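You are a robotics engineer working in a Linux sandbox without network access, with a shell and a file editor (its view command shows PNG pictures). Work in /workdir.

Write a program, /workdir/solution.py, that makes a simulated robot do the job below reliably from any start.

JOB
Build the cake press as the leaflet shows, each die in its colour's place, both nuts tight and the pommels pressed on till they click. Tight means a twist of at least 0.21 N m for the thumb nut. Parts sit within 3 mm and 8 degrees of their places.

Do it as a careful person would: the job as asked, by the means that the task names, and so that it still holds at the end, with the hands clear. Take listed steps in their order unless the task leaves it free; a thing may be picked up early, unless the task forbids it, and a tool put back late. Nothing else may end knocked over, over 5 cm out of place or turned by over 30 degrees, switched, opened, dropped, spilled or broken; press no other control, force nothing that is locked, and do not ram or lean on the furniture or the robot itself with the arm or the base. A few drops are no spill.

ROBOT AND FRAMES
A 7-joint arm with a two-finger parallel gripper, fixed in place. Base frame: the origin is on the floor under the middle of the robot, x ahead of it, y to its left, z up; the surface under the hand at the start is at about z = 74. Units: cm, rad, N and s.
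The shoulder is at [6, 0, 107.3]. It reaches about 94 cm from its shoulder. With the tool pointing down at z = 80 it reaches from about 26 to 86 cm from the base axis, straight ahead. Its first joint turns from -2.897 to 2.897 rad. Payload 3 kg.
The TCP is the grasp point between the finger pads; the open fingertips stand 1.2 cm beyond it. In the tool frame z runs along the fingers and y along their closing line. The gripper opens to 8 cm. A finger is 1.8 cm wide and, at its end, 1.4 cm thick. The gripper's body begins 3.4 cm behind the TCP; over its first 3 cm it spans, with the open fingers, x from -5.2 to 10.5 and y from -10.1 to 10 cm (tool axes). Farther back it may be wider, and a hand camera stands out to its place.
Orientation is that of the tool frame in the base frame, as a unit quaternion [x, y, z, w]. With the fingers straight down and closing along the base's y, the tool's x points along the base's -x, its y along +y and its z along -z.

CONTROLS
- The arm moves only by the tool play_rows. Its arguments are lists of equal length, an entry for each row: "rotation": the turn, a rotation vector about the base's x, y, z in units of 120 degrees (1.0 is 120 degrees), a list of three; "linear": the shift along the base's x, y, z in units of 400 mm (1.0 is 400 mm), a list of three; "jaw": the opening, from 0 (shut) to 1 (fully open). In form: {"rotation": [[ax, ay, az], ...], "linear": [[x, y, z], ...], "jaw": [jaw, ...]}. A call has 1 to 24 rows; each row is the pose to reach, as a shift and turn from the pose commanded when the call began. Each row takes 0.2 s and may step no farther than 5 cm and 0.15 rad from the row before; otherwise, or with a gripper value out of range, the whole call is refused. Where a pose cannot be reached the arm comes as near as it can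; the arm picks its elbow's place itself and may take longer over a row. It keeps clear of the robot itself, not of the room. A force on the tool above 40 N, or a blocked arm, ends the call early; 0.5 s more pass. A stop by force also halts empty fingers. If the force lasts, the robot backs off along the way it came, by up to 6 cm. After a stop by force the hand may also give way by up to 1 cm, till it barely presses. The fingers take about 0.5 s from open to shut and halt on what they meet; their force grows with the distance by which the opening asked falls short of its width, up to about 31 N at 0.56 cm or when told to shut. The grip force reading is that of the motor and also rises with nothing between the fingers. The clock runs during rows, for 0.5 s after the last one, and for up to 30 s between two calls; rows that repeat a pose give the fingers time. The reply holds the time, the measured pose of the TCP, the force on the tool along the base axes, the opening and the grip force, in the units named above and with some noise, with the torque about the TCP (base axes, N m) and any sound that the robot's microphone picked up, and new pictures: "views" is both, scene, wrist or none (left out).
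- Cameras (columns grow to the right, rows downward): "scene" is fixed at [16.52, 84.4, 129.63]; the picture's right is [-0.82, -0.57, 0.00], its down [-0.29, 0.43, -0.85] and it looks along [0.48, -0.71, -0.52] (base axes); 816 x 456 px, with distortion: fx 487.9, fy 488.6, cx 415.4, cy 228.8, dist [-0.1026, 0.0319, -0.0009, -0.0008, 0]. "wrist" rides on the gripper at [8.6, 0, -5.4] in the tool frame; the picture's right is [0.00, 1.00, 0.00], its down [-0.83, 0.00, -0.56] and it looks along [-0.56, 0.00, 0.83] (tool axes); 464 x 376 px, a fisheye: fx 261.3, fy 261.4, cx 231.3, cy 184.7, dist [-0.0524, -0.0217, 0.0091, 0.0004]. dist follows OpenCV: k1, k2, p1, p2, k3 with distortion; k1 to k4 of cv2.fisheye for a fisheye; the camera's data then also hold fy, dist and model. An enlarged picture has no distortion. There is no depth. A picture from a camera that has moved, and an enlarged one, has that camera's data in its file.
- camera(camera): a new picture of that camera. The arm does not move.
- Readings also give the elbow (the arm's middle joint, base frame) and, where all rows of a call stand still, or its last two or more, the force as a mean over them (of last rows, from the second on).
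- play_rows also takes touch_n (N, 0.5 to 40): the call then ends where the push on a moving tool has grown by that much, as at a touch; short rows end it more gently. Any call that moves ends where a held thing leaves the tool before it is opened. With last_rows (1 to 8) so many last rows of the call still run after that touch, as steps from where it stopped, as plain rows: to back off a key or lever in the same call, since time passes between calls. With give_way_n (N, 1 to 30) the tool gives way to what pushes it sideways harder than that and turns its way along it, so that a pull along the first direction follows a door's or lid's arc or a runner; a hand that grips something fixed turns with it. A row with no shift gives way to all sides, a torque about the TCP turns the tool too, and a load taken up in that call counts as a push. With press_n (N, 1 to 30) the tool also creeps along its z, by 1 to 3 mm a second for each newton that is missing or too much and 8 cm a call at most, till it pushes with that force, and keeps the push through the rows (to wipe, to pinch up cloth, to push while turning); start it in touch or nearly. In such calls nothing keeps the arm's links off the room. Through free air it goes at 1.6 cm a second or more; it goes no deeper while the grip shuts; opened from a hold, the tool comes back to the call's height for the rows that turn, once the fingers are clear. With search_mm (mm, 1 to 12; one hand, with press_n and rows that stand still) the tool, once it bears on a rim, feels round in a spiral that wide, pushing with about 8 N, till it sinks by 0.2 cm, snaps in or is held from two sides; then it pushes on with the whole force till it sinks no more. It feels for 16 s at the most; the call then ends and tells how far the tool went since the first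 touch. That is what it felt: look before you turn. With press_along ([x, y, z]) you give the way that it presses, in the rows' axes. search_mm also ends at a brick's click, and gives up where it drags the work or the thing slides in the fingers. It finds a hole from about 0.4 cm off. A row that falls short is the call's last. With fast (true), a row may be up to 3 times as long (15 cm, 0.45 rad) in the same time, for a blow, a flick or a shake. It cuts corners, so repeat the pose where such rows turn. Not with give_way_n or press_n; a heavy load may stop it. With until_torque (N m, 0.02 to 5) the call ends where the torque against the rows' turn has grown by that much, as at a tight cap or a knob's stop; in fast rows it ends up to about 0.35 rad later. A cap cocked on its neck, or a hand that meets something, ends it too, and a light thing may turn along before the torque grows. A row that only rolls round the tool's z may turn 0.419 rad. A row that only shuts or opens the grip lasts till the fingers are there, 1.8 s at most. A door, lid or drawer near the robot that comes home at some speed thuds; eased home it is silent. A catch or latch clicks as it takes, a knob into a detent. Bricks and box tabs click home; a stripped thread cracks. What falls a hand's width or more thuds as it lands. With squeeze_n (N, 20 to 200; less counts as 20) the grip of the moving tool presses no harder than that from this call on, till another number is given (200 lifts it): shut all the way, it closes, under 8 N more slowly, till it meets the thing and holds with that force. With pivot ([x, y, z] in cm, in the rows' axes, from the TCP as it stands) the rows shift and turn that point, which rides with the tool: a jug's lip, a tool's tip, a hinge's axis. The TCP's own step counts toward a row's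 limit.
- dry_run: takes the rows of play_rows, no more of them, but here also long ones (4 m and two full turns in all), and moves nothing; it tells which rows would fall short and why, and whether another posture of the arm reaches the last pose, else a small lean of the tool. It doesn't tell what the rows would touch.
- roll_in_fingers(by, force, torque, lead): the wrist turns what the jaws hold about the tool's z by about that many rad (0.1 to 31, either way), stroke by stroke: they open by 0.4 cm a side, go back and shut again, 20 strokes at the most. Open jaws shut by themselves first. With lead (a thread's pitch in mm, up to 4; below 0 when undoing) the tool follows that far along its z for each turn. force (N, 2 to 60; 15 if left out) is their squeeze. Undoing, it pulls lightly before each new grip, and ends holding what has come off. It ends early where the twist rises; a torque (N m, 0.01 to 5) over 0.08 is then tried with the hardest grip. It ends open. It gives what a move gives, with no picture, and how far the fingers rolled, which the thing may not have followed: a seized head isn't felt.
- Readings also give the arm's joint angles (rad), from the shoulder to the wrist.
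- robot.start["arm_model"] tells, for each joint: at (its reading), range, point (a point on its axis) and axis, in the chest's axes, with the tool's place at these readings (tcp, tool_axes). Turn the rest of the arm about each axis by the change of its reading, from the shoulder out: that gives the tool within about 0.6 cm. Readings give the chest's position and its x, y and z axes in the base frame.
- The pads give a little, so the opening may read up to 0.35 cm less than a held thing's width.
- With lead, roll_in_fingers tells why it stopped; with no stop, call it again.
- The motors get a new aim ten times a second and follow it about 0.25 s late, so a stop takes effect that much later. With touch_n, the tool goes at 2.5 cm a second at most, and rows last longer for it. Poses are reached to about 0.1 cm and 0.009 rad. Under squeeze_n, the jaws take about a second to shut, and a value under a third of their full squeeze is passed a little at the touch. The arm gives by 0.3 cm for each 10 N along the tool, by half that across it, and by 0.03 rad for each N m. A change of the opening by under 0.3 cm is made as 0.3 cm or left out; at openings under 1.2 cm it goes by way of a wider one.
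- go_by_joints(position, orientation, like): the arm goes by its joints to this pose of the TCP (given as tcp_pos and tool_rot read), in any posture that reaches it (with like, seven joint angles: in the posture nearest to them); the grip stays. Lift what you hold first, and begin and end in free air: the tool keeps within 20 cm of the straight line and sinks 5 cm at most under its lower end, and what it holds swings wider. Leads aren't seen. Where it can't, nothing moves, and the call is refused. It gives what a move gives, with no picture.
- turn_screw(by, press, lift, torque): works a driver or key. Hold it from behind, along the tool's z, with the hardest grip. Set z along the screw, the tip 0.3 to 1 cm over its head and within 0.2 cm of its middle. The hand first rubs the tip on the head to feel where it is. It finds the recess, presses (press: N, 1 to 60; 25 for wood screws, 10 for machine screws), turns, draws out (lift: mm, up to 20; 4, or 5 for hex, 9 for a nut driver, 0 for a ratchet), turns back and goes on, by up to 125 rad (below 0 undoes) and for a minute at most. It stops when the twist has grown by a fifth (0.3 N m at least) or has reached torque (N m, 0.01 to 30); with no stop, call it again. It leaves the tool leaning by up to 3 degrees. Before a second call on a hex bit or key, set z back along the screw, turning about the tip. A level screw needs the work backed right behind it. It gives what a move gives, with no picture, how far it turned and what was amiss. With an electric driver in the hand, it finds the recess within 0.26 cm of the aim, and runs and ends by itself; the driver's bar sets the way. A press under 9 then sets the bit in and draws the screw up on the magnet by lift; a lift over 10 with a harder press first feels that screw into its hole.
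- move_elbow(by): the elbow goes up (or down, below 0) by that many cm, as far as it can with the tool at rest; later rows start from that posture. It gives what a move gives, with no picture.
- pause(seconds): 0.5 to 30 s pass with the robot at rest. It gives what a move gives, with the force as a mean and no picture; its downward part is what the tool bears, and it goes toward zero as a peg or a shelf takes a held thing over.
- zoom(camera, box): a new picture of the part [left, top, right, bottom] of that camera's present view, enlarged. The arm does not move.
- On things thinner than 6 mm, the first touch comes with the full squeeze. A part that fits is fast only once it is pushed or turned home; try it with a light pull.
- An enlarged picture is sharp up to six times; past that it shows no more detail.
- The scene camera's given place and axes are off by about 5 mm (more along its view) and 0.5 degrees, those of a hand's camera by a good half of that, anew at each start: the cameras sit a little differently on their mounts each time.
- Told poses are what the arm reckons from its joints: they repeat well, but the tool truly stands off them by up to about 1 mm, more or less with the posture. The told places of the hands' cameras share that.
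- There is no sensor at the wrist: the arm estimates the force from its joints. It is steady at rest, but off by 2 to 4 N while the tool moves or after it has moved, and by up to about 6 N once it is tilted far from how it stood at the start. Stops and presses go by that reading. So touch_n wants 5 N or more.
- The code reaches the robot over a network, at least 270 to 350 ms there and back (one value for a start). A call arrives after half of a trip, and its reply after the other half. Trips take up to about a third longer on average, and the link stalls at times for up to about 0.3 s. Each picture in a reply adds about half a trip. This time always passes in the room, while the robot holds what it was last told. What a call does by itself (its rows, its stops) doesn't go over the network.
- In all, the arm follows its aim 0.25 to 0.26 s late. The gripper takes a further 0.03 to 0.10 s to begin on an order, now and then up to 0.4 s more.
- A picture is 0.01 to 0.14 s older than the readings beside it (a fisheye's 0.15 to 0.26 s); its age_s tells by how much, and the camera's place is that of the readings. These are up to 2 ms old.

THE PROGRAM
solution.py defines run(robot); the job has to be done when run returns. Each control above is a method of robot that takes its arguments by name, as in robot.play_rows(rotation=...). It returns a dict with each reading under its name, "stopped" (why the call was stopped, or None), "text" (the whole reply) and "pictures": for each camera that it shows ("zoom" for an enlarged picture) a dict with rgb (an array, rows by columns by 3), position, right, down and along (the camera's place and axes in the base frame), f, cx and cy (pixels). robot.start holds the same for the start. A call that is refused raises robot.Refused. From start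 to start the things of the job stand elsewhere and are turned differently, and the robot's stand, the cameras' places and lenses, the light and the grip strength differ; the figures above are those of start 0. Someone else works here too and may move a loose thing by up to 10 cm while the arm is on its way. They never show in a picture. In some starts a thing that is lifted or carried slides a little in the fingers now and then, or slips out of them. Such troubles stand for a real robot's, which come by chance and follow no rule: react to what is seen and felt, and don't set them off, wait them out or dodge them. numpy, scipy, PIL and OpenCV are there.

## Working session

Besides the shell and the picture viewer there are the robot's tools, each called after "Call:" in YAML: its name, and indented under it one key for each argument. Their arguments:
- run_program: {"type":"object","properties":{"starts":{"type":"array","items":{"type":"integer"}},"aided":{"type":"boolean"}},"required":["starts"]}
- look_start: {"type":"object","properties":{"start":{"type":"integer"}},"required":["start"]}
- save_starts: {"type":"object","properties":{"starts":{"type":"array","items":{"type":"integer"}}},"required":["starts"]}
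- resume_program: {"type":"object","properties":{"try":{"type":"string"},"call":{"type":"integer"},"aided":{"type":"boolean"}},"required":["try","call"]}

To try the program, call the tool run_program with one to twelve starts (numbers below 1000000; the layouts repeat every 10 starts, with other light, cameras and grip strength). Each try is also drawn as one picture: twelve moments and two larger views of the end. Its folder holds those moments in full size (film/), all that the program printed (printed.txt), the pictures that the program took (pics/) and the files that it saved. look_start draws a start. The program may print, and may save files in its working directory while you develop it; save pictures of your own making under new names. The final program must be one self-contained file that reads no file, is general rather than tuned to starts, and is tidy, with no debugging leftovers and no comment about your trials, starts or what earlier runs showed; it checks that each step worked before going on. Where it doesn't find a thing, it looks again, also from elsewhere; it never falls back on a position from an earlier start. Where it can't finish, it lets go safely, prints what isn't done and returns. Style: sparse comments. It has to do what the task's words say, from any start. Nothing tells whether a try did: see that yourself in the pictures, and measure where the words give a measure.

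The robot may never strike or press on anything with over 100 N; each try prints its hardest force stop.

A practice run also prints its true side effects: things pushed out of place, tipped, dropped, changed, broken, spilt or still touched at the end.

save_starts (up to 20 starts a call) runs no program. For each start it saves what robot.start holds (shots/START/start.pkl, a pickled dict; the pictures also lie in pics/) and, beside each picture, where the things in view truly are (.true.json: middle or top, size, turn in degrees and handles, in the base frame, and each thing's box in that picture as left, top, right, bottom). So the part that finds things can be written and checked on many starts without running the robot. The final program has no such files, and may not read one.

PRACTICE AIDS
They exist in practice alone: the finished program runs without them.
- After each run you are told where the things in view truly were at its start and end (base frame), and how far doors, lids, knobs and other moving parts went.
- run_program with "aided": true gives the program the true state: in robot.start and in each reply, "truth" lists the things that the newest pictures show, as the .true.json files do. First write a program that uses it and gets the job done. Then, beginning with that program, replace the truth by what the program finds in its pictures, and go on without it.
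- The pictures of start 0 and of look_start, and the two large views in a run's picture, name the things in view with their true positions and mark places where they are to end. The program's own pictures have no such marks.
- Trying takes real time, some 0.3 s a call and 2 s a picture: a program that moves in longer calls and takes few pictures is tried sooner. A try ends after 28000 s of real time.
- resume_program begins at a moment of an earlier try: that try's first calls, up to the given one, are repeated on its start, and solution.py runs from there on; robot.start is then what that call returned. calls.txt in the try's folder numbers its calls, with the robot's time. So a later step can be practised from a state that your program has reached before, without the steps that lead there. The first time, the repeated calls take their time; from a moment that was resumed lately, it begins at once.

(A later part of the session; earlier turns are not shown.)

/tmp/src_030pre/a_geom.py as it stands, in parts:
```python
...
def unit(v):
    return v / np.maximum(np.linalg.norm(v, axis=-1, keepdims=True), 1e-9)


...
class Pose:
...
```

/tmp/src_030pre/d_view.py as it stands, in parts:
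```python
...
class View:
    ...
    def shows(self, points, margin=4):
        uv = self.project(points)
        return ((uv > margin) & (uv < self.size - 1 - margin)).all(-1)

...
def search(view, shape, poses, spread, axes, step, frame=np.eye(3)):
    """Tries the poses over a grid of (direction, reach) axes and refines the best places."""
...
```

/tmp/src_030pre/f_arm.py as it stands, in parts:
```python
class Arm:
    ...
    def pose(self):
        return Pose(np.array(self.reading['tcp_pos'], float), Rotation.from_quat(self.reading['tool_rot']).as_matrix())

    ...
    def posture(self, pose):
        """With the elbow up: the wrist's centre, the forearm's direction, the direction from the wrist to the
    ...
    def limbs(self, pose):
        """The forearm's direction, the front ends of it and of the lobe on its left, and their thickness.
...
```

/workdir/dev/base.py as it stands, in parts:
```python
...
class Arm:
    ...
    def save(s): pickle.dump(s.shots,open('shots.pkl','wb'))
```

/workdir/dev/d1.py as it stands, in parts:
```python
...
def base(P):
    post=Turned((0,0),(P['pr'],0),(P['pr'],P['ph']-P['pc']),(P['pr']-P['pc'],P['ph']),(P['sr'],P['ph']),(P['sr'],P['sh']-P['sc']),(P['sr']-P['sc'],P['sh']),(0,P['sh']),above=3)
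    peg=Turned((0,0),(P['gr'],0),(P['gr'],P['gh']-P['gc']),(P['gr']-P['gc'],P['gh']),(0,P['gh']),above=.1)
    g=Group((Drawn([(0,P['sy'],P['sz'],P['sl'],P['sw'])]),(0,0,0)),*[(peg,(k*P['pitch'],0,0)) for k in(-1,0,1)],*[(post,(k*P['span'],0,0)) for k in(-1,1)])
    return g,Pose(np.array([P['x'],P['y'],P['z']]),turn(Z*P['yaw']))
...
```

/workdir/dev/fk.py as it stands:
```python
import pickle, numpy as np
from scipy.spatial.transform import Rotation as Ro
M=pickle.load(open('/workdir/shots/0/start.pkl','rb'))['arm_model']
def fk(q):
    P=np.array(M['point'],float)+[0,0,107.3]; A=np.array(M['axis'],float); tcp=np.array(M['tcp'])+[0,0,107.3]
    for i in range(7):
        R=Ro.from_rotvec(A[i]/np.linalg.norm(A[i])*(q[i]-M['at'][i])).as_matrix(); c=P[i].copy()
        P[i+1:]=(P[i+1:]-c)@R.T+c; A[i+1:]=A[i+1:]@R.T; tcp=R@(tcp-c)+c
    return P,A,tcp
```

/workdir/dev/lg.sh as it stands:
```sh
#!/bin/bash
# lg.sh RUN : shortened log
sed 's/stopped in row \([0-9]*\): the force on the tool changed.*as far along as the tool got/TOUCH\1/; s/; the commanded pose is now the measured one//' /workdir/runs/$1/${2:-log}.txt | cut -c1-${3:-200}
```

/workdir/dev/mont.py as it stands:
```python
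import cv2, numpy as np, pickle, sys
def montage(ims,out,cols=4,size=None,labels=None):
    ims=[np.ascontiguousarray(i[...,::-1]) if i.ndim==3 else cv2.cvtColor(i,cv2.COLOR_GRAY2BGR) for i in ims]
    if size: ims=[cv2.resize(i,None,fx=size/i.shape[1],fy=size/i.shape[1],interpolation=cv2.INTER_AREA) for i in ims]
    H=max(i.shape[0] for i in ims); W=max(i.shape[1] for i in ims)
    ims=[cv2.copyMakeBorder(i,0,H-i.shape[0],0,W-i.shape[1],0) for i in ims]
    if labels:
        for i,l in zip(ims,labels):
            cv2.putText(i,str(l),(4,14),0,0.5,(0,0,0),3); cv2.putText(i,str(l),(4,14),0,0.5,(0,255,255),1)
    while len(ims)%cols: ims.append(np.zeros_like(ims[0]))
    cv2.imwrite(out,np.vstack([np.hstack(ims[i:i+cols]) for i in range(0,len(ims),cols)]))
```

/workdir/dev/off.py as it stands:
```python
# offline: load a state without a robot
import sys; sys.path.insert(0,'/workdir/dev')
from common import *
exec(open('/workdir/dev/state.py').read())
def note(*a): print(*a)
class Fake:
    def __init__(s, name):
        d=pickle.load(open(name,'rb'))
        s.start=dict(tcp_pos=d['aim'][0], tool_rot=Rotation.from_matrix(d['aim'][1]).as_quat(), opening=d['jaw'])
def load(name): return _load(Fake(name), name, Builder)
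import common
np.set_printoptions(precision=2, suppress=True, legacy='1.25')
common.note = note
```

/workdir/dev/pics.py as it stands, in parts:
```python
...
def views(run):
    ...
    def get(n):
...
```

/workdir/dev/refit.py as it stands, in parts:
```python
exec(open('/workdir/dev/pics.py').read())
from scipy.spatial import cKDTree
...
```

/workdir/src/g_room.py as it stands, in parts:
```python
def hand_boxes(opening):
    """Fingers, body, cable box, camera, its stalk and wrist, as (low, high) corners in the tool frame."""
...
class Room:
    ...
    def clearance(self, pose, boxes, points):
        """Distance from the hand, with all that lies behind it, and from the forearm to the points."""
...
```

```bash
cd /workdir; dev/lg.sh 030_start37 log 200 | grep -n "STEP state15" ; dev/lg.sh 030_start37 log 200 | sed -n '/STEP state15/,$p' | head -24; echo; dev/lg.sh 030_start32 log 200 | sed -n '/STEP state13/,$p' | head -24;  echo; dev/lg.sh 030_start31 log 200 | sed -n '/STEP state18/,$p' | head -20; cat dev/sheet.py
```

```text
235:#606 STEP state15.pkl
#606 STEP state15.pkl
#609 inspect [65.135 47.782 73.98] [[thumb nut 0 1 87] [thumb nut 180 0.52 19] [thumb nut 40 0.48 5]]
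#612 sight thumb nut 0.987 [0.027 0.045 -0.008] [-0 -0 0] [15 0 -0]
#615 grip 3.1 43
#617 hold thumb nut 0.982 [0.113 0.002 1.424] [0.105 -0.005 -0.103] [0.057 0.367 0] 3.1
#617 INJECT at [66.484 13.454 90.422]
#619 TROUBLE the part slipped out of the fingers
#623 inspect [73.811 10.138 73.98] [[thumb nut 89 0.77 37 ^ [69.613 10.777 81.624]] [thumb nut 90 0.77 36 ^ [72.153 10.95 78.331]] [thumb nut 0 0.77 34 ^ [72.001 9.881 76.3]]]
#628 inspect [65.656 9.35 73.98] [[thumb nut 90 0.63 12 ^ [68.987 10.331 78.774]] [thumb nut 25 0.55 0 ^ [68.191 9.596 79.3]] [thumb nut 43 0.54 -2 ^ [68.413 8.95 79.952]]]
#629 inspect [61.098 8.528 73.98] [[thumb nut 90 0.68 39] [thumb nut 3 0.75 32 ^ [62.935 8.808 76.376]] [thumb nut 3 0.74 31 ^ [63.001 8.815 76.454]]]
#633 inspect [59.699 9.89 73.98] [[thumb nut 40 0.26 -30] [thumb nut 0 0.19 -41] [thumb nut 90 0.17 -66]]
#634 inspect [75.825 10.382 73.98] [[thumb nut 1 0.78 37 ^ [73.734 10.101 76.117]] [thumb nut 89 0.76 34 ^ [71.263 8.76 80.984]] [thumb nut 90 0.77 27 ^ [75.114 11.277 77.157]]]
#637 sight thumb nut 0.508 [0.558 0.408 0.19] [-0.432 -3.37 0.01] [165 1.691 14.801]
#640 grip 0 33.1
#641 TROUBLE the grasp missed the thumb nut
#645 inspect [74.142 11.611 73.98] [[thumb nut 90 0.45 -1] [thumb nut 90 0.46 -15 ^ [73.66 9.744 76.808]] [thumb nut 40 0.17 -42]]
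#646 inspect [64.499 15.049 73.98] [[thumb nut 91 0.78 38 ^ [64.89 11.869 80.915]] [thumb nut 3 0.76 33 ^ [65.39 13.316 76.444]] [thumb nut 2 0.74 31 ^ [65.345 13.418 76.323]]]
#649 inspect [69.395 12.94 73.98] [[thumb nut 90 0.58 4 ^ [67.343 12.561 77.092]] [thumb nut 90 0.51 -5 ^ [66.107 12.361 78.678]] [thumb nut 90 0.47 -14 ^ [65.601 13.087 80.73]]]
#650 inspect [73.065 15.448 73.98] [[thumb nut 178 0.89 84 ^ [66.8 13.755 84.263]] [thumb nut 178 0.85 74 ^ [66.992 13.803 84.023]] [thumb nut 0 0.89 54 ^ [66.683 13.721 82.201]]]
#652 sight thumb nut 0.853 [-0.092 -0.002 0.272] [-1.099 1.874 -0.047] [77.253 4.833 -0]
#655 grip 3.59 42.6
#656 TROUBLE the grasp missed the thumb nut
#660 inspect [73.012 15.095 73.98] [[thumb nut 178 0.9 86 ^ [67.417 13.643 84.242]] [thumb nut 179 0.86 76 ^ [67.556 13.671 84.063]] [thumb nut 1 0.87 50 ^ [67.294 13.612 82.188]]]
#662 sight thumb nut 0.831 [-0.085 0.014 0.272] [-0.674 1.766 -0.032] [77.482 4.833 -0]

#437 STEP state13.pkl
#440 inspect [58.068 12.475 73.96] [[bush 61 0.5 -11 ^ [56.54 11.882 75.904]] [bush 63 0.36 -26] [bush 0 0.22 -62]]
#441 inspect [56.731 17.11 73.96] [[thumb nut 90 0.6 24] [thumb nut 40 0.52 12] [thumb nut 0 0.5 7]]
#442 inspect [69.99 20.534 73.96] [[thumb nut 1 0.76 34 ^ [67.98 19.614 76.194]] [thumb nut 0 0.75 32 ^ [67.942 19.602 76.22]] [thumb nut 90 0.71 26 ^ [66.097 17.662 81.129]]]
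#443 inspect [64.082 13.865 73.96] [[bush 56 0.4 -42 ^ [59.066 12.73 79.901]] [bush 93 0.34 -51 ^ [59.155 13.359 81.198]] [bush 56 0.37 -51 ^ [60.128 12.931 78.359]]]
#444 inspect [57.858 7.842 73.96] [[bush 60 0.58 8 ^ [57.359 9.11 74.265]] [bush 63 0.34 -30] [bush 2 0.29 -68 ^ [57.671 7.068 74.605]]]
#445 inspect [56.731 17.11 73.96] [[bush 63 0.47 7] [bush 0 0.39 -16] [bush 90 0.33 -34]]
#446 inspect [63.647 5.479 73.96] [[bush 89 0.38 -42 ^ [61.011 5.502 78.521]] [bush 56 0.38 -47 ^ [59.021 5.453 79.487]] [bush 56 0.35 -55 ^ [61.203 6.241 76.295]]]
#447 inspect [57.79 22.177 73.96] [[bush 63 0.43 -5] [bush 62 0.49 -14 ^ [56.699 19.74 76.744]] [bush 62 0.26 -70 ^ [55.848 20.069 78.5]]]
#448 inspect [64.423 22.674 73.96] [[bush 92 0.44 -29 ^ [61.795 22.013 77.47]] [bush 56 0.41 -39 ^ [62.2 21.465 75.874]] [bush 56 0.4 -41 ^ [60.71 20.634 78.004]]]
#449 inspect [63.253 -3.217 73.96] [[bush 92 0.48 -20 ^ [59.086 -2.019 80.154]] [bush 90 0.43 -21 ^ [62.64 -3.53 76.105]] [bush 91 0.44 -31 ^ [59.404 -2.198 79.567]]]
#450 inspect [69.861 -0.911 73.96] [[bush 90 0.56 24] [bush 90 0.6 14 ^ [66.785 0.702 80.119]] [bush 90 0.5 -10 ^ [63.078 1.775 83.459]]]
#453 inspect [71.115 -1.555 73.96] [[bush 63 0.33 -34] [bush 63 0.31 -67 ^ [72.358 -3.891 75.831]] [bush 90 0.07 -73]]
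#454 inspect [62.744 -1.537 73.96] [[bush 94 0.38 -44 ^ [65.285 -5.809 84.576]] [bush 92 0.34 -56 ^ [62.754 -3.766 76.973]] [bush 66 0.2 -62 ^ [63.561 -2.39 77.075]]]
#455 inspect [64.009 6.431 73.96] [[bush 95 0.37 -35 ^ [64.799 6.067 76.609]] [bush 63 0.31 -38] [bush 92 0.36 -50 ^ [63.488 2.326 78.47]]]
#456 inspect [64.675 14.839 73.96] [[bush 97 0.58 8 ^ [65.674 9.193 79.467]] [bush 98 0.49 -12 ^ [65.595 10.928 78.174]] [bush 63 0.37 -19]]
#457 inspect [58.669 9.53 73.96] [[bush 90 0.58 8 ^ [61.362 3.815 82.323]] [bush 90 0.55 0 ^ [60.173 7.107 79.072]] [bush 90 0.53 -4 ^ [59.263 9.626 76.568]]]
#458 inspect [76.186 16.885 73.96] [[bush 140 0.51 -9 ^ [74.268 17.09 77.041]] [bush 95 0.47 -15 ^ [76.882 13.984 76.526]] [bush 90 0.38 -17]]
#459 inspect [89.065 5.888 73.96] [[bush 63 0.39 -15] [bush 90 0.36 -23] [bush 0 0.3 -42]]
#459 TROUBLE the bush is no longer where it was seen
#463 inspect [73.507 -44.455 73.96] [[bush 63 0.37 -23] [bush 90 0.2 -68] [bush 180 0.18 -75]]
#464 inspect [91.366 2.73 73.96] [[bush 90 0.39 -16] [bush 63 0.32 -36] [bush 180 0.28 -45]]
#467 inspect [63.959 -1.317 73.96] [[bush 93 0.63 21 ^ [65.792 -0.411 81.083]] [bush 91 0.62 17 ^ [65.792 -0.373 80.476]] [bush 91 0.62 16 ^ [65.794 -0.393 80.298]]]
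#468 inspect [64.328 5.997 73.96] [[bush 90 0.66 26 ^ [63.656 3.205 87.12]] [bush 90 0.55 25] [bush 90 0.51 -10 ^ [63.683 6.23 79.335]]]

#677 STEP state18.pkl
#680 inspect [70.606 8.518 74.08] [[thumb nut 15 0.81 17 ^ [68.151 7.608 76.128]] [thumb nut 14 0.78 15 ^ [68.443 7.711 75.812]] [thumb nut 40 0.62 14]]
#681 inspect [58.824 -7.08 74.08] [[pommel 58 0.43 -23 ^ [56.499 -6.051 77.153]] [pommel 1 0.26 -39 ^ [59.167 -5.335 75.588]] [pommel 91 0.31 -40 ^ [59.056 -6.085 77.135]]]
#682 inspect [65.417 -7.567 74.08] [[pommel 128 0.61 17 ^ [63.46 -8.113 79.864]] [pommel 128 0.61 16 ^ [63.75 -8.153 79.492]] [pommel 29 0.45 -11 ^ [64.209 -6.573 77.977]]]
#683 inspect [65.216 0.543 74.08] [[pommel 129 0.61 17 ^ [63.182 1.067 79.885]] [pommel 128 0.61 16 ^ [62.855 -0.804 80.373]] [pommel 128 0.6 11 ^ [62.377 0.91 80.927]]]
#684 inspect [65.694 -15.748 74.08] [[pommel 128 0.57 6 ^ [64.117 -16.443 79.318]] [pommel 128 0.57 4 ^ [64.268 -16.523 79.124]] [pommel 24 0.48 -8 ^ [64.857 -14.664 77.147]]]
#685 inspect [26.392 -13.014 74.08] [[pommel 0 0.21 -27] [pommel 90 0.27 -47] [pommel 72 0.16 -50]]
#686 inspect [26.44 4.54 74.08] [[pommel 0 0.31 -15] [pommel 90 0.33 -23] [pommel 72 0.29 -28]]
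#687 inspect [26.417 14.133 74.08] [[pommel 0 0.11 -42] [pommel 72 0.18 -45] [pommel 90 0.25 -51]]
#690 inspect [58.775 -7.081 74.08] [[pommel 60 0.51 -11 ^ [56.116 -5.945 79.264]] [pommel 2 0.28 -37 ^ [59.178 -5.6 75.622]] [pommel 90 0.31 -40 ^ [58.971 -7.559 77.366]]]
#691 inspect [65.156 0.237 74.08] [[pommel 128 0.62 17 ^ [62.916 1.439 80.229]] [pommel 128 0.6 13 ^ [63.066 1.542 80.03]] [pommel 128 0.58 9 ^ [62.761 1.565 80.427]]]
#692 inspect [26.426 0.462 74.08] [[pommel 72 0.41 -7] [pommel 0 0.25 -22] [pommel 90 0.33 -32]]
#693 inspect [65.562 -12.093 74.08] [[pommel 128 0.56 2 ^ [64.228 -11.155 79.007]] [pommel 128 0.54 -2 ^ [63.369 -10.65 81.038]] [pommel 128 0.54 -2 ^ [63.776 -9.47 79.527]]]
#694 inspect [65.761 -20.542 74.08] [[pommel 128 0.6 13 ^ [64.172 -17.404 79.276]] [pommel 127 0.55 1 ^ [63.898 -17.203 79.623]] [pommel 53 0.53 -3 ^ [61.808 -17.7 78.47]]]
#697 inspect [68.126 -6.535 74.08] [[pommel 86 0.55 0 ^ [65.702 -6.915 86.734]] [pommel 86 0.51 -11 ^ [66.152 -7.697 80.513]] [pommel 4 0.41 -13 ^ [67.207 -5.893 76.652]]]
#698 inspect [66.435 -8.029 74.08] [[pommel 21 0.56 2 ^ [64.687 -7.55 84.709]] [pommel 15 0.55 0 ^ [64.534 -7.114 78.622]] [pommel 86 0.53 -4 ^ [65.722 -7.464 86.654]]]
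#699 inspect [59.28 -15.009 74.08] [[pommel 86 0.55 -1 ^ [61.023 -12.686 80.813]] [pommel 86 0.54 -2 ^ [61.05 -12.668 81.204]] [pommel 86 0.53 -4 ^ [61.006 -12.691 80.572]]]
#700 inspect [58.899 2.898 74.08] [[pommel 86 0.58 8 ^ [60.684 0.341 80.975]] [pommel 86 0.54 -1 ^ [60.364 3.744 77.582]] [pommel 86 0.54 -2 ^ [60.629 0.782 80.367]]]
#703 inspect [67.837 -0.514 74.08] [[pommel 87 0.55 0 ^ [66.144 -0.877 78.155]] [pommel 72 0.4 -9] [pommel 6 0.41 -15 ^ [66.581 -0.514 74.586]]]
#704 inspect [66.288 -6.45 74.08] [[pommel 88 0.52 -9 ^ [64.974 -2.251 90.224]] [pommel 93 0.5 -10 ^ [67.835 -5.621 78.708]] [pommel 88 0.49 -16 ^ [65.123 -2.629 86.557]]]
import sys,glob,cv2,re
sys.path.insert(0,'/workdir/dev')
from mont import montage
d=sys.argv[1]; lo,hi=int(sys.argv[2]),int(sys.argv[3]); size=int(sys.argv[4]) if len(sys.argv)>4 else 400
fs=[f for f in sorted(glob.glob(d+'/fit_*.jpg')) if lo<=int(re.search(r'fit_(\d+)',f).group(1))<=hi]
montage([cv2.imread(f)[...,::-1] for f in fs],'/tmp/m0.png',min(len(fs),max(1,1650//size)),size=size)
```

```bash
cd /workdir; cat > /tmp/sh2.py <<'EOF'
exec(open('/workdir/dev/pics.py').read())
run=sys.argv[1]; get,d=views('runs/'+run); ims=[]
for n in map(int,sys.argv[2:]):
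    v=get(n); im=np.clip(v.rgb*min(2.2,115/v.rgb.mean()),0,255).astype(np.uint8); im=cv2.resize(im,(400,400)); cv2.putText(im,str(n),(5,25),0,.8,(255,255,0),2); ims.append(im)
while len(ims)%4 and len(ims)>4: ims.append(ims[0]*0)
Image.fromarray(np.vstack([np.hstack(ims[i:i+4]) for i in range(0,len(ims),4)])).save('/tmp/m0.png')
EOF
cp /tmp/sh2.py dev/raw.py; dev/lg.sh 030_start32 log 200 | sed -n '/STEP state11/,/STEP state13/p' | grep -v "inspect.*\^" | head -30; python dev/raw.py 030_start32 439 440 441 442 444 445 549 558
```

```text
#380 STEP state11.pkl
#385 sight bush 0.926 [0.265 -0.088 0.005] [0 0 0] [-15 0 -0]
#388 grip 2.46 36.7
#390 hold bush 0.985 [0.059 0.004 2.382] [0.049 0.006 -0.029] [0.039 0.41 -0] 2.46
#392 hold bush 0.958 [0.049 0.005 2.392] [-0.011 0.001 0.01] [-0.059 -0.022 0] 2.46
#392 target bush 0.911 [-0.008 -0.046 0.008] [0.033 0.033 -0.008] 22.911
#396 lowered bush 0.078 [0.003 -0.019 0.078] [0.1 1.5 -0.5]
#399 seated bush 0.769 [-0.018 0.006 0.065]
#399 STEP state12.pkl
#404 sight bush 0.931 [0.165 -0.017 0.015] [0 0 0] [15 0 -0]
#407 grip 2.46 36.7
#409 hold bush 0.99 [-0.005 -0.002 2.331] [0.067 0.005 -0.036] [-0.072 0.417 0] 2.46
#409 INJECT at [53.895 17.809 88.315]
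#411 TROUBLE the part slipped out of the fingers
#415 inspect [56.649 17.321 73.96] [[thumb nut 90 0.52 10] [thumb nut 40 0.51 9] [thumb nut 180 0.47 5]]
#421 sight bush 0.935 [0.131 -0.1 -0.044] [0 0 0] [-40 0 -0]
#424 grip 2.48 37.2
#426 hold bush 0.974 [0.036 0.011 2.311] [0.053 0.004 -0.016] [0.188 0.382 -0] 2.46
#430 hold bush 0.964 [0.033 0.015 2.313] [-0.003 0.004 0.002] [-0.032 0 0] 2.46
#430 target bush 0.928 [0.041 0.014 0.005] [0.012 -0.042 -0.005] 15.024
#434 lowered bush 0.077 [0.022 -0.059 0.077] [0.3 2.3 -0.3]
#437 seated bush 0.746 [0.044 0.043 0.073]
#437 STEP state13.pkl
```

View /tmp/m0.png

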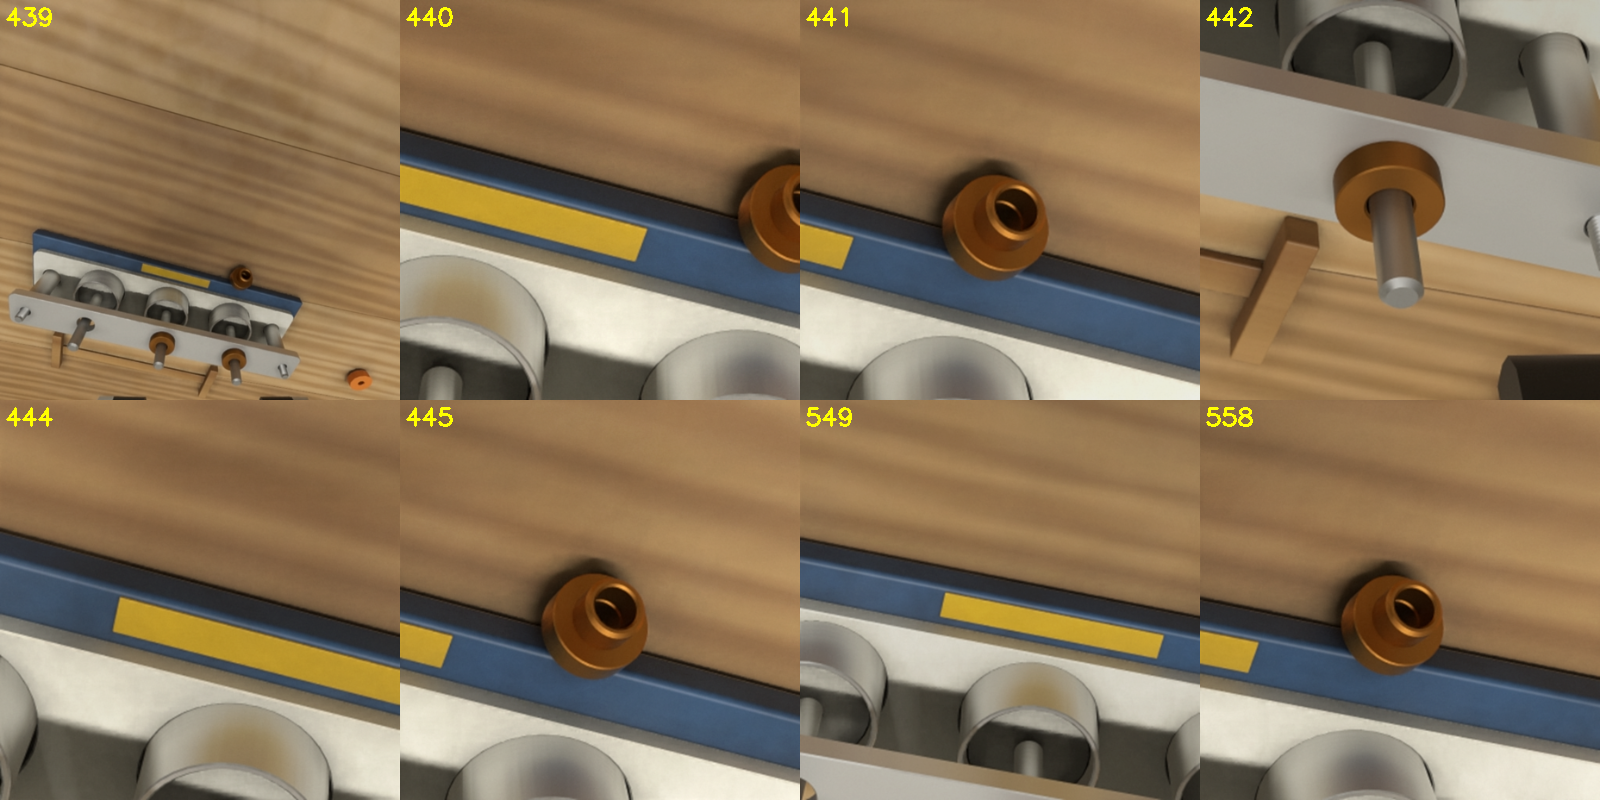

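```bash
cd /workdir; dev/lg.sh 030_start31 log 170 | sed -n '/STEP state16/,/STEP state18/p' | grep -v "inspect.*\^.*\^" | head -50; python - <<'EOF'
exec(open('/workdir/dev/pics.py').read())
get,d=views('runs/030_start31')
ns=[int(l.split()[0][1:]) for l in open('runs/030_start31/raw.txt') if ' zoom ' in l]
out=[]
for n in ns:
    if n>600:
        v=get(n)
        if v.f<700 and v.shows(np.array([83.5,-6.9,75.6])): out.append((n,v.pose.p.round().tolist()))
print(out)
EOF
```

```text
#575 STEP state16.pkl
#580 sight pommel 0.834 [0.005 -0.036 0.09] [0 0 0] [5 0 -0]
#583 grip 2.83 32.2
#585 hold pommel 0.917 [0.043 0.008 2.239] [0.072 0.009 -0.048] [-0 -0.381 0.001] 2.83
#585 INJECT at [64.923 -7.495 91.819]
#587 TROUBLE the part slipped out of the fingers
#590 seated pommel 0.171 [0.223 0.084 1.3]
#590 TROUBLE the pommel was not seen on its seat
#596 base support 0.393
#604 base support 0.491
#604 base again [-0.047 -0.001 0] 0.005
#606 seated pommel 0.212 [-0.16 0.149 1.36]
#606 TROUBLE the pommel was not seen on its seat
#612 base support 0.403
#620 base support 0.468
#620 base again [-0.054 -0.008 0] 0.047
#633 sight pommel 0.793 [-0.024 0.035 0.036] [0 0 0] [15 0 -0]
#636 grip 2.88 31.9
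#638 hold pommel 0.921 [0.095 0.011 2.188] [0.1 0.005 -0.085] [0.036 -0.54 -0] 2.88
#641 hold pommel 0.944 [0.066 0.013 2.217] [-0.029 0.002 0.029] [-0.017 0.156 0] 2.88
#641 target pommel 0.854 [-0.022 0.148 0.003] [-0.149 -0.002 -0.005] 18.118
#644 lowered pommel 0.254 [-0.011 -0.025 0.252] [-0.9 -1.1 0.9]
#645 pushed 0.114 [0.112 -0.029 0.111] snap
#649 seated pommel 0.564 [-0.037 -0.006 0.156]
#652 tapped [0.299 -0.095 -0.105] snap
#655 seated pommel 0.533 [0.071 0.144 0.041]
#655 STEP state17.pkl
#661 sight pommel 0.84 [-0.025 0.028 0.046] [0 -0 0] [5 0 -0]
#664 grip 2.88 31.8
#666 hold pommel 0.921 [0.035 0.012 2.215] [0.048 0.013 -0.078] [-0.104 -0.457 -0] 2.88
#669 hold pommel 0.939 [0.015 0.01 2.233] [-0.02 -0.001 0.018] [0.028 0.034 0] 2.88
#669 target pommel 0.886 [0.024 0.007 0.007] [0.003 -0.025 -0.007] 24.328
#672 lowered pommel 0.217 [0.051 -0.005 0.211] [-0.4 -3.5 0.5]
#673 pushed 0.087 [0.055 0.046 0.081] snap
#677 seated pommel 0.825 [0.008 -0.105 -0.012]
#677 STEP state18.pkl
[(601, [52.0, -6.0, 107.0]), (609, [52.0, -6.0, 107.0]), (615, [60.0, -7.0, 119.0]), (617, [52.0, -6.0, 107.0]), (623, [46.0, -5.0, 106.0]), (641, [56.0, -9.0, 96.0]), (696, [63.0, -8.0, 119.0]), (702, [64.0, 7.0, 119.0]), (708, [60.0, -21.0, 119.0]), (718, [59.0, 24.0, 106.0]), (729, [60.0, 24.0, 106.0]), (740, [60.0, 24.0, 106.0]), (751, [59.0, 24.0, 106.0]), (761, [60.0, 24.0, 106.0]), (771, [60.0, 24.0, 106.0]), (782, [60.0, 24.0, 106.0]), (802, [64.0, 7.0, 119.0]), (842, [64.0, -8.0, 119.0]), (854, [60.0, -21.0, 119.0]), (864, [84.0, -21.0, 106.0]), (873, [60.0, -21.0, 119.0]), (879, [63.0, -8.0, 119.0]), (890, [64.0, 7.0, 119.0]), (894, [84.0, -7.0, 106.0])]
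```

```bash
cd /workdir; dev/lg.sh 030_start35 log 210 | sed -n '/STEP state1[45]/,/STEP state16/p' | cut -c1-210 | grep -v "inspect.*\[\[[a-z ]* [0-9]* 0\.[0-5]" | head -60; echo ======36; dev/lg.sh 030_start36 log 200 | head -40 | grep -v inspect; grep -n "blocked" runs/030_start36/raw.txt | cut -c1-300
```

```text
#584 STEP state14.pkl
#590 sight thumb nut 1 [0.181 0.184 0.131] [0 -0 0] [50 0 -0]
#593 grip 3.06 33.7
#595 hold thumb nut 0.997 [0.139 -0.011 1.492] [0.113 -0.012 -0.099] [-0.013 0.314 0] 3.06
#595 INJECT at [55.42 17.35 86.151]
#597 TROUBLE the part slipped out of the fingers
#602 inspect [58.139 15.119 73.94] [[thumb nut 154 0.76 52 ^ [57.293 14.965 76.583]] [thumb nut 33 0.85 42 ^ [58.363 15.027 75.502]] [thumb nut 26 0.83 39 ^ [58.17 15.057 75.417]]]
#608 sight thumb nut 0.987 [0.082 0.085 -0.008] [-0 0 -0] [15 0 -0]
#611 grip 3.08 34.3
#613 hold thumb nut 1 [0.011 -0.019 1.51] [0.049 -0.011 -0.04] [-0.049 -0.119 0] 3.08
#615 hold thumb nut 0.992 [0.004 -0.019 1.517] [-0.008 -0 0.007] [-0.054 -0.092 -0] 3.08
#615 target thumb nut 0.79 [-0.124 -0.016 -0.004] [-0.078 0.097 0.004] 28.268
#618 lowered thumb nut 0.733 [0.035 -0.055 0.737] [-0.2 -0.3 0.3]
#621 seated thumb nut 0.978 [-0.114 0.019 0.647]
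#624 rolled 18.5 None [-0.18 0.01 -0.13] 
#626 seated thumb nut 0.981 [-0.127 0.034 0.343]
#629 rolled 15.708 None [-0.16 -0.3 -0.04] 
#631 seated thumb nut 0.979 [-0.173 0.009 0.051]
#634 rolled 3.648 the twist at the wrist rose to the torque asked for [0.06 -0.12 -0.27] 
#636 seated thumb nut 0.964 [-0.076 -0.019 -0.049]
#637 STEP state15.pkl
#640 inspect [57.976 15.159 73.94] [[thumb nut 153 0.76 52 ^ [57.146 14.859 76.944]] [thumb nut 34 0.83 40 ^ [58.343 14.95 75.602]] [thumb nut 27 0.81 37 ^ [58.22 14.977 75.434]]]
#641 inspect [72.773 19.899 73.94] [[yellow die 178 0.62 20 ^ [71.724 19.602 76.669]] [yellow die 3 0.63 19 ^ [71.934 19.657 74.951]] [yellow die 90 0.44 -3]]
#644 inspect [58.029 15.16 73.94] [[thumb nut 34 0.85 42 ^ [58.336 14.897 75.455]] [thumb nut 27 0.82 38 ^ [58.215 14.895 75.298]] [thumb nut 40 0.69 37]]
#645 inspect [72.902 19.906 73.94] [[yellow die 178 0.62 19 ^ [71.684 19.55 76.631]] [yellow die 1 0.57 4 ^ [71.564 19.521 75.225]] [yellow die 90 0.42 -7]]
#648 inspect [58.384 14.946 73.94] [[thumb nut 40 0.7 40] [thumb nut 34 0.8 36 ^ [58.362 14.891 75.4]] [thumb nut 18 0.73 28 ^ [57.74 14.473 75.644]]]
#649 inspect [72.636 20.004 73.94] [[yellow die 3 0.63 18 ^ [71.761 19.619 74.85]] [yellow die 178 0.6 15 ^ [71.596 19.575 76.526]] [yellow die 90 0.41 -8]]
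#652 inspect [58.426 14.903 73.94] [[thumb nut 26 0.8 36 ^ [58.17 14.944 75.395]] [thumb nut 40 0.67 34] [thumb nut 34 0.75 30 ^ [58.372 15.026 75.458]]]
#653 inspect [72.484 19.885 73.94] [[yellow die 178 0.61 16 ^ [71.402 19.533 76.557]] [yellow die 1 0.58 7 ^ [71.288 19.506 75.151]] [yellow die 90 0.45 0]]
#653 TROUBLE the hand cannot get at the thumb nut
#657 inspect [58.33 14.966 73.94] [[thumb nut 153 0.75 49 ^ [57.226 14.833 76.752]] [thumb nut 33 0.81 38 ^ [58.356 14.906 75.527]] [thumb nut 40 0.68 35]]
#658 inspect [72.752 19.95 73.94] [[yellow die 178 0.61 18 ^ [71.67 19.641 76.564]] [yellow die 3 0.62 15 ^ [71.845 19.682 74.881]] [yellow die 90 0.43 -4]]
#661 inspect [57.994 15.104 73.94] [[thumb nut 153 0.72 43 ^ [57.168 14.819 76.772]] [thumb nut 27 0.82 39 ^ [58.152 14.981 75.382]] [thumb nut 34 0.79 36 ^ [58.322 15.093 75.41]]]
#662 inspect [72.803 19.962 73.94] [[yellow die 178 0.61 18 ^ [71.663 19.572 76.595]] [yellow die 3 0.62 17 ^ [71.854 19.615 74.898]] [yellow die 90 0.43 -6]]
#665 sight thumb nut 0.761 [-0.671 -0.01 -0.049] [-0.146 -1.716 -17.665] [-10.094 1.605 -14.81]
#668 grip 0 17
#669 TROUBLE the grasp missed the thumb nut
#674 inspect [58.291 18.304 73.94] [[thumb nut 28 0.79 36 ^ [58.184 18.122 75.295]] [thumb nut 40 0.64 29] [thumb nut 152 0.66 27 ^ [57.439 18.151 76.27]]]
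#675 inspect [73.081 19.878 73.94] [[yellow die 178 0.63 22 ^ [71.936 19.598 76.586]] [yellow die 3 0.64 20 ^ [72.172 19.652 74.854]] [yellow die 90 0.44 -3]]
#678 inspect [58.254 18.14 73.94] [[thumb nut 49 0.84 45 ^ [59.124 18.187 74.664]] [thumb nut 19 0.79 38 ^ [57.931 17.845 75.499]] [thumb nut 40 0.68 35]]
#681 inspect [58.489 18.214 73.94] [[thumb nut 154 0.74 47 ^ [57.28 18.092 76.677]] [thumb nut 16 0.8 38 ^ [57.799 17.814 75.583]] [thumb nut 32 0.78 33 ^ [58.361 18.178 75.437]]]
#682 inspect [72.308 18.993 73.94] [[yellow die 178 0.63 22 ^ [71.223 18.676 76.669]] [yellow die 3 0.63 18 ^ [71.328 18.692 75.041]] [yellow die 90 0.45 1]]
#685 inspect [57.982 18.39 73.94] [[thumb nut 40 0.63 28] [thumb nut 90 0.55 16] [thumb nut 0 0.52 11]]
#686 inspect [72.614 18.974 73.94] [[yellow die 178 0.64 24 ^ [71.517 18.698 76.632]] [yellow die 3 0.62 16 ^ [71.659 18.72 74.975]] [yellow die 90 0.47 4]]
#686 TROUBLE the hand cannot get at the thumb nut
#690 inspect [58.166 18.392 73.94] [[thumb nut 26 0.82 38 ^ [58.222 18.23 75.27]] [thumb nut 153 0.7 37 ^ [57.377 18.123 76.473]] [thumb nut 40 0.65 31]]
#691 inspect [72.453 18.905 73.94] [[yellow die 178 0.62 20 ^ [71.344 18.62 76.593]] [yellow die 1 0.63 17 ^ [71.216 18.599 75.199]] [yellow die 90 0.45 1]]
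#694 inspect [58.308 18.247 73.94] [[thumb nut 21 0.82 42 ^ [58.039 17.867 75.411]] [thumb nut 35 0.76 32 ^ [58.354 18.329 75.488]] [thumb nut 40 0.64 29]]
#695 inspect [72.629 18.955 73.94] [[yellow die 178 0.63 23 ^ [71.479 18.703 76.623]] [yellow die 1 0.63 17 ^ [71.343 18.681 75.232]] [yellow die 90 0.48 7]]
#698 sight thumb nut 0.721 [-0.829 0.88 -0.062] [2.17 -1.169 -9.857] [-50.403 -7.655 -12.78]
#701 grip 0 25.8
#702 TROUBLE the grasp missed the thumb nut
#707 inspect [55.383 17.295 73.94] [[thumb nut 0 0.98 84] [thumb nut 180 0.55 24] [thumb nut 40 0.46 2]]
#708 inspect [72.965 18.855 73.94] [[yellow die 179 0.64 26 ^ [71.717 18.57 76.688]] [yellow die 1 0.6 11 ^ [71.606 18.551 75.265]] [yellow die 90 0.43 -4]]
#711 sight thumb nut 0.985 [-0.001 0.117 0.029] [-0 0 -0] [-20 0 -0]
#714 grip 3.06 34.1
#716 hold thumb nut 1 [0.029 -0.015 1.553] [0.023 -0.008 0.001] [0.017 -0.031 -0] 3.06
#716 INJECT at [56.498 8.683 84.139]
#718 TROUBLE the part slipped out of the fingers
#722 inspect [55.912 9.03 73.94] [[thumb nut 0 0.97 83] [thumb nut 90 0.58 21] [thumb nut 180 0.51 16]]
======36
#0 PLAN [[0 [move 0.343]] [1 [move 0.687]] [8 [tip 0]] [11 [move 0.204]] [14 [move 0.567]]]
#16 feel TOUCH20 [42.51 -50.4 76.82] [-0.3 2.2 0.7] [42.553 -50.353 75.232]
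#35 calibrated 9 0.031 [8.991 0.201 -5.642] [0.082 0.099 0.374] [40.928 -47.995 75.62] -135.074
#73 card 0.926 [58.52 -63.51 0] -42
#73 make room guide bar [32.9 -39.343 74.02]
#76 slab guide bar 0.864 1 [33.018 -39.304 73.968][-0 -0 46.46] False
#79 sight guide bar 1 [0.002 -0.063 0.013] [0 -0 0.08] [101.97 -0 -0]
#82 sight guide bar 0.945 [-0.047 -0.06 0.038] [0 -0 0.004] [102.091 -0 -0]
#85 grip 3.57 30.6
#87 hold guide bar 0.949 [-0.078 -0.025 1.479] [-0.004 -0.025 0.007] [0.036 0.075 -0.004] 3.57
#87 park [22.491 -40.871 74.042] 0.083 0 [90.891 0 -0]
#90 hold guide bar 0.949 [-0.084 -0.031 1.486] [-0.006 -0.005 0.007] [-0.023 -0.115 -0.08] 3.57
#91 set down [0.029 0.059 -0.048] TOUCH12 [-1.117 0.428 -0.047 2.545 0.119 0.166 -1.669]
#93 make room pommel [30.801 -84.32 74.003]
#101 sight pommel 1 [0.058 -0.034 -0.016] [-0 0 0] [179.261 -32.982 -9.694]
#104 grip 2.82 31.1
#105 TROUBLE the arm was stopped: stopped in row 5: the arm was blocked (forearm on something outside)
#106 make room pommel [30.859 -84.354 73.988]
105:#105 play_rows 7 {} 188.7 [31.6 -82.68 76.91] [0.3 -0.1 -1.3] 2.82 31.7 [-1.377 1.337 0.166 0.922 -0.377 0.3 -2.916] stopped in row 5: the arm was blocked (forearm on something outside); the commanded pose is now the measured one
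```

```bash
cd /workdir; cat > /tmp/slips.py <<'EOF'
import glob,re,numpy as np,pickle
for run in sorted(glob.glob('runs/0[23]*')):
    try: L=open(run+'/log.txt').read().split('\n'); R={int(l.split()[0][1:]):l for l in open(run+'/raw.txt')}
    except Exception: continue
    if not glob.glob(run+'/state*.pkl'): continue
    d=pickle.load(open(sorted(glob.glob(run+'/state*.pkl'))[0],'rb')); base=[t for t in d['things'] if t[0]=='base'][0]
    for i,l in enumerate(L):
        if 'slipped out' in l and not any('INJECT' in x for x in L[max(i-2,0):i]):
            n=int(l.split()[0][1:]); g=max(k for k in R if k<n and re.search(r'play_rows 4 \{\}',R[k]))
            f=lambda k:(float(re.search(r'\} ([\d.]+)',R[k]).group(1)),np.array(re.search(r'\} [\d.]+ \[([^\]]*)\]',R[k]).group(1).split(),float))
            (t0,p0),(t1,p1)=f(g),f(n)
            kind=[x for x in L[:i] if ' sight ' in x][-1].split()[2]
            print(run[5:],n,kind,'after',round(t1-t0,1),'s; carried',np.round(np.linalg.norm((p1-p0)[:2]),1),'up',np.round(p1[2]-p0[2],1),'in base',np.round((p1-base[1])@base[2],1), R[n][-150:-60] if 0 else '')
EOF
python /tmp/slips.py; sed -n 100,108p runs/030_start36/raw.txt | cut -c1-200; grep -A16 "^#105 " runs/030_start36/texts.txt | cut -c1-250
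```

```text
024_start4 355 tube after 4.1 s; carried 0.1 up 5.1 in base [-38.2  -2.1   6.4] 
024_start4 373 tube after 3.8 s; carried 0.0 up 5.1 in base [-37.   -1.3   6.4] 
024_start7 88 bed after 20.0 s; carried 14.3 up 1.4 in base [0.  0.  2.2] 
024_start7 125 red after 3.7 s; carried 0.1 up -2.3 in base [0.  0.1 3.2] 
024_start7 368 bush after 1.8 s; carried 0.0 up 1.5 in base [ 33.3 -10.6   2.2] 
024_start7 404 bush after 1.6 s; carried 0.0 up 1.5 in base [ 30.5 -20.2   2.2] 
027_start14 212 tube after 4.3 s; carried 7.2 up 5.0 in base [-30.7 -11.1   6.4] 
027_start16 298 tube after 4.9 s; carried 14.7 up 12.1 in base [-15.1  -1.4  13.4] 
027_start16 511 thumb after 4.0 s; carried 5.1 up 5.0 in base [-36.2  10.2   4.9] 
027_start16 545 thumb after 4.2 s; carried 0.2 up 4.9 in base [-36.7   9.1   5. ] 
028_start23 76 guide after 1.5 s; carried 0.1 up 1.5 in base [-10.5 -27.5   1.3] 
028_start24 79 bed after 4.8 s; carried 2.2 up 10.0 in base [-3.5 12.1 10.9] 
028_start24 307 tube after 5.1 s; carried 22.8 up 6.4 in base [-20.1  -7.6   7.8] 
029_start27 181 yellow after 4.9 s; carried 14.5 up 5.0 in base [-31.9 -11.8   5.5] 
029_start27 776 pommel after 7.0 s; carried 41.1 up 13.7 in base [-7.9  6.4 14.3] 
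030_start33 272 tube after 5.2 s; carried 21.4 up 5.3 in base [11.5 13.   6.7] 
030_start33 423 guide after 3.7 s; carried 2.4 up 5.1 in base [ -5.2 -20.2   5. ] 
030_start34 616 thumb after 7.2 s; carried 7.5 up 2.1 in base [-30.4   6.2   2. ] 
030_start35 84 bed after 5.9 s; carried 7.4 up 10.9 in base [ 1.   4.  11.8] 
030_start35 350 tube after 4.2 s; carried 6.9 up 5.4 in base [-28.4   0.1   6.8] 
030_start37 79 bed after 1.7 s; carried 0.0 up 1.5 in base [-7.5 12.3  2.4] 
030_start37 295 plunger after 3.8 s; carried 3.5 up 5.0 in base [17.1  9.5 11.4] 
030_start38 314 tube after 4.3 s; carried 6.7 up 5.0 in base [-48.9 -18.1   6.4] 
030_start38 685 pommel after 4.4 s; carried 11.7 up 4.9 in base [ 22.4 -14.4   5.6] 
030_start39 89 guide after 5.8 s; carried 8.6 up 5.0 in base [  7.8 -15.3   4.9] 
030_start39 216 tube after 3.7 s; carried 4.2 up 5.0 in base [-16.9 -18.    6.4] 
#100 play_rows 14 {'touch_n': 12} 180.4 [31.04 -81.13 80.02] [-1 1 -1.1] 7.99 0 [-1.389 1.173 0.148 1.145 -0.391 0.243 -2.88] None
#101 zoom 0 {'camera': 'wrist'} None
#102 play_rows 1 {} 182 [31.13 -81.16 79.92] [-1.5 1 -1.1] 7.99 0.2 [-1.388 1.176 0.148 1.14 -0.389 0.244 -2.878] None
#103 play_rows 9 {'touch_n': 12} 184.7 [31.78 -83.43 76.49] [0.4 -0.5 -1.6] 7.99 0 [-1.37 1.408 0.185 0.796 -0.361 0.358 -2.951] None
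#104 play_rows 4 {} 186.9 [31.79 -83.42 76.47] [0.3 -0.6 -1.2] 2.82 31.1 [-1.37 1.408 0.183 0.796 -0.361 0.358 -2.951] None
#105 play_rows 7 {} 188.7 [31.6 -82.68 76.91] [0.3 -0.1 -1.3] 2.82 31.7 [-1.377 1.337 0.166 0.922 -0.377 0.3 -2.916] stopped in row 5: the arm was blocked (forearm on something outside); the commanded
#106 play_rows 6 {'touch_n': 8} 190.8 [31.19 -81.28 78.95] [0 -0.6 -1.4] 2.82 31.1 [-1.386 1.208 0.147 1.11 -0.396 0.239 -2.873] None
#107 play_rows 24 {} 198.9 [27.06 -70.77 98.92] [-0.7 -0.8 -2.2] 2.82 31.8 [-1.072 0.644 -0.281 1.389 0.185 1.052 -0.527] None
#108 play_rows 4 {} 200.6 [26.33 -69.06 101.05] [-0.9 -0.6 -1.5] 2.82 31.4 [-1.023 0.625 -0.356 1.361 0.22 1.196 -0.117] None
#105 play_rows
clock: 188.7
tcp_pos: [31.6, -82.68, 76.91]
tool_rot: [0.764, -0.573, 0.236, 0.181]
wrist_force: [0.3, -0.1, -1.3]
ft_torque: [0.08, -0.35, -0.42]
opening: 2.82
grasp_force: 31.7
joint angles: [-1.377, 1.337, 0.166, 0.922, -0.377, 0.3, -2.916]
elbow: [13.61, -31.69, 106.7]
joints allow a turn about the tool's z of: [5.585, -0.873]
the forearm leant on something, up to 19 N
chest position: [0.02, -0.02, 107.28]
chest axes: [[1.0, 0.0, 0.0], [0.0, 1.0, 0.0001], [0.0, -0.0001, 1.0]]
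stops so far: 1
stopped in row 5: the arm was blocked (forearm on something outside); the commanded pose is now the measured one
#106 play_rows
```

```bash
cd /workdir; dev/lg.sh 030_start36 log 200 | sed -n '/TROUBLE the arm was/,/STEP state00/p' | cut -c1-170; cat > /tmp/t12.py <<'EOF'
exec(open('/workdir/dev/pics.py').read()); exec(open('/workdir/dev/fk.py').read())
b=load('runs/030_start36/state00.pkl')
for q,p,quat in (([-1.377, 1.337, 0.166, 0.922, -0.377, 0.3, -2.916],[31.6,-82.68,76.91],[0.764, -0.573, 0.236, 0.181]),([-1.37,1.408,0.183,0.796,-0.361,0.358,-2.951],[31.79,-83.42,76.47],[0.764, -0.573, 0.236, 0.181])):
    P,A,tcp=fk(q); f=unit(A[4]); s=unit(A[5]); u=np.cross(f,s)
    h=Pose(np.array(p),Rotation.from_quat(quat).as_matrix()); fa,ends,th=b.arm.limbs(h)
    print('wrist',P[5],'model',b.arm.posture(h)[0],'tcp',tcp,'thick',th)
    for st in ([27.3,-71.2,83.2],[22.6,-64.2,83.2],[16.4,-77.1,83.2]):
        d=np.array(st)-P[5]; print('  fore,left,up',np.array([d@f,d@s,d@u]),'radial',np.hypot(d@f,d@u).round(2), 'model', round(b.room.clearance(h,hand_boxes(8),np.array([st])),2))
EOF
python /tmp/t12.py
```

```text
#105 TROUBLE the arm was stopped: stopped in row 5: the arm was blocked (forearm on something outside)
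#106 make room pommel [30.859 -84.354 73.988]
#110 inspect [30.885 -84.444 74.02] [[pommel 90 0.14 -45] [pommel 0 0.12 -47] [pommel 135 0.2 -65]]
#111 inspect [32.032 -57.535 74.02] [[pommel 19 0.44 -10 ^ [33.314 -57.317 75.771]] [pommel 163 0.48 -15 ^ [32.984 -56.866 76.51]] [pommel 7 0.34 -22 ^ [31.044 -58.961 76
#114 sight pommel 0.843 [0.001 -0.024 -0.013] [0 -0 -0] [-25 0 -0]
#117 grip 2.86 30.7
#119 hold pommel 0.938 [0.082 -0.032 2.194] [0.073 -0.033 -0.09] [-0.056 -0.373 -0.001] 2.86
#119 park [3.781 -74.084 74.022] 0.143 0 [-24.937 0 -0]
#122 hold pommel 0.922 [0.062 -0.039 2.216] [-0.02 -0.007 0.022] [0.117 0.093 0.001] 2.86
#123 set down [0.022 -0.092 0.021] TOUCH13 [-1.323 1.082 -0.394 1.258 0.459 0.887 0.22]
#125 STEP state00.pkl
wrist [ 24.48 -65.11  89.03] model [ 25.87 -64.58  88.97] tcp [ 31.55 -82.63  76.82] thick 5.90747697368665
  fore,left,up [ 8.87  0.53 -0.29] radial 8.88 model 1.19
  fore,left,up [ 2.46 -0.49 -5.66] radial 6.17 model 0.47
  fore,left,up [ 10.16 -11.75  -1.35] radial 10.25 model 3.59
wrist [ 24.95 -65.82  88.7 ] model [ 26.12 -65.3   88.52] tcp [ 31.75 -83.44  76.47] thick 5.905782532056858
  fore,left,up [ 7.97  0.44 -1.03] radial 8.03 model 1.57
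  fore,left,up [ 1.28 -0.81 -6.01] radial 6.15 model 0.56
  fore,left,up [  9.33 -11.86  -1.77] radial 9.49 model 3.83
```

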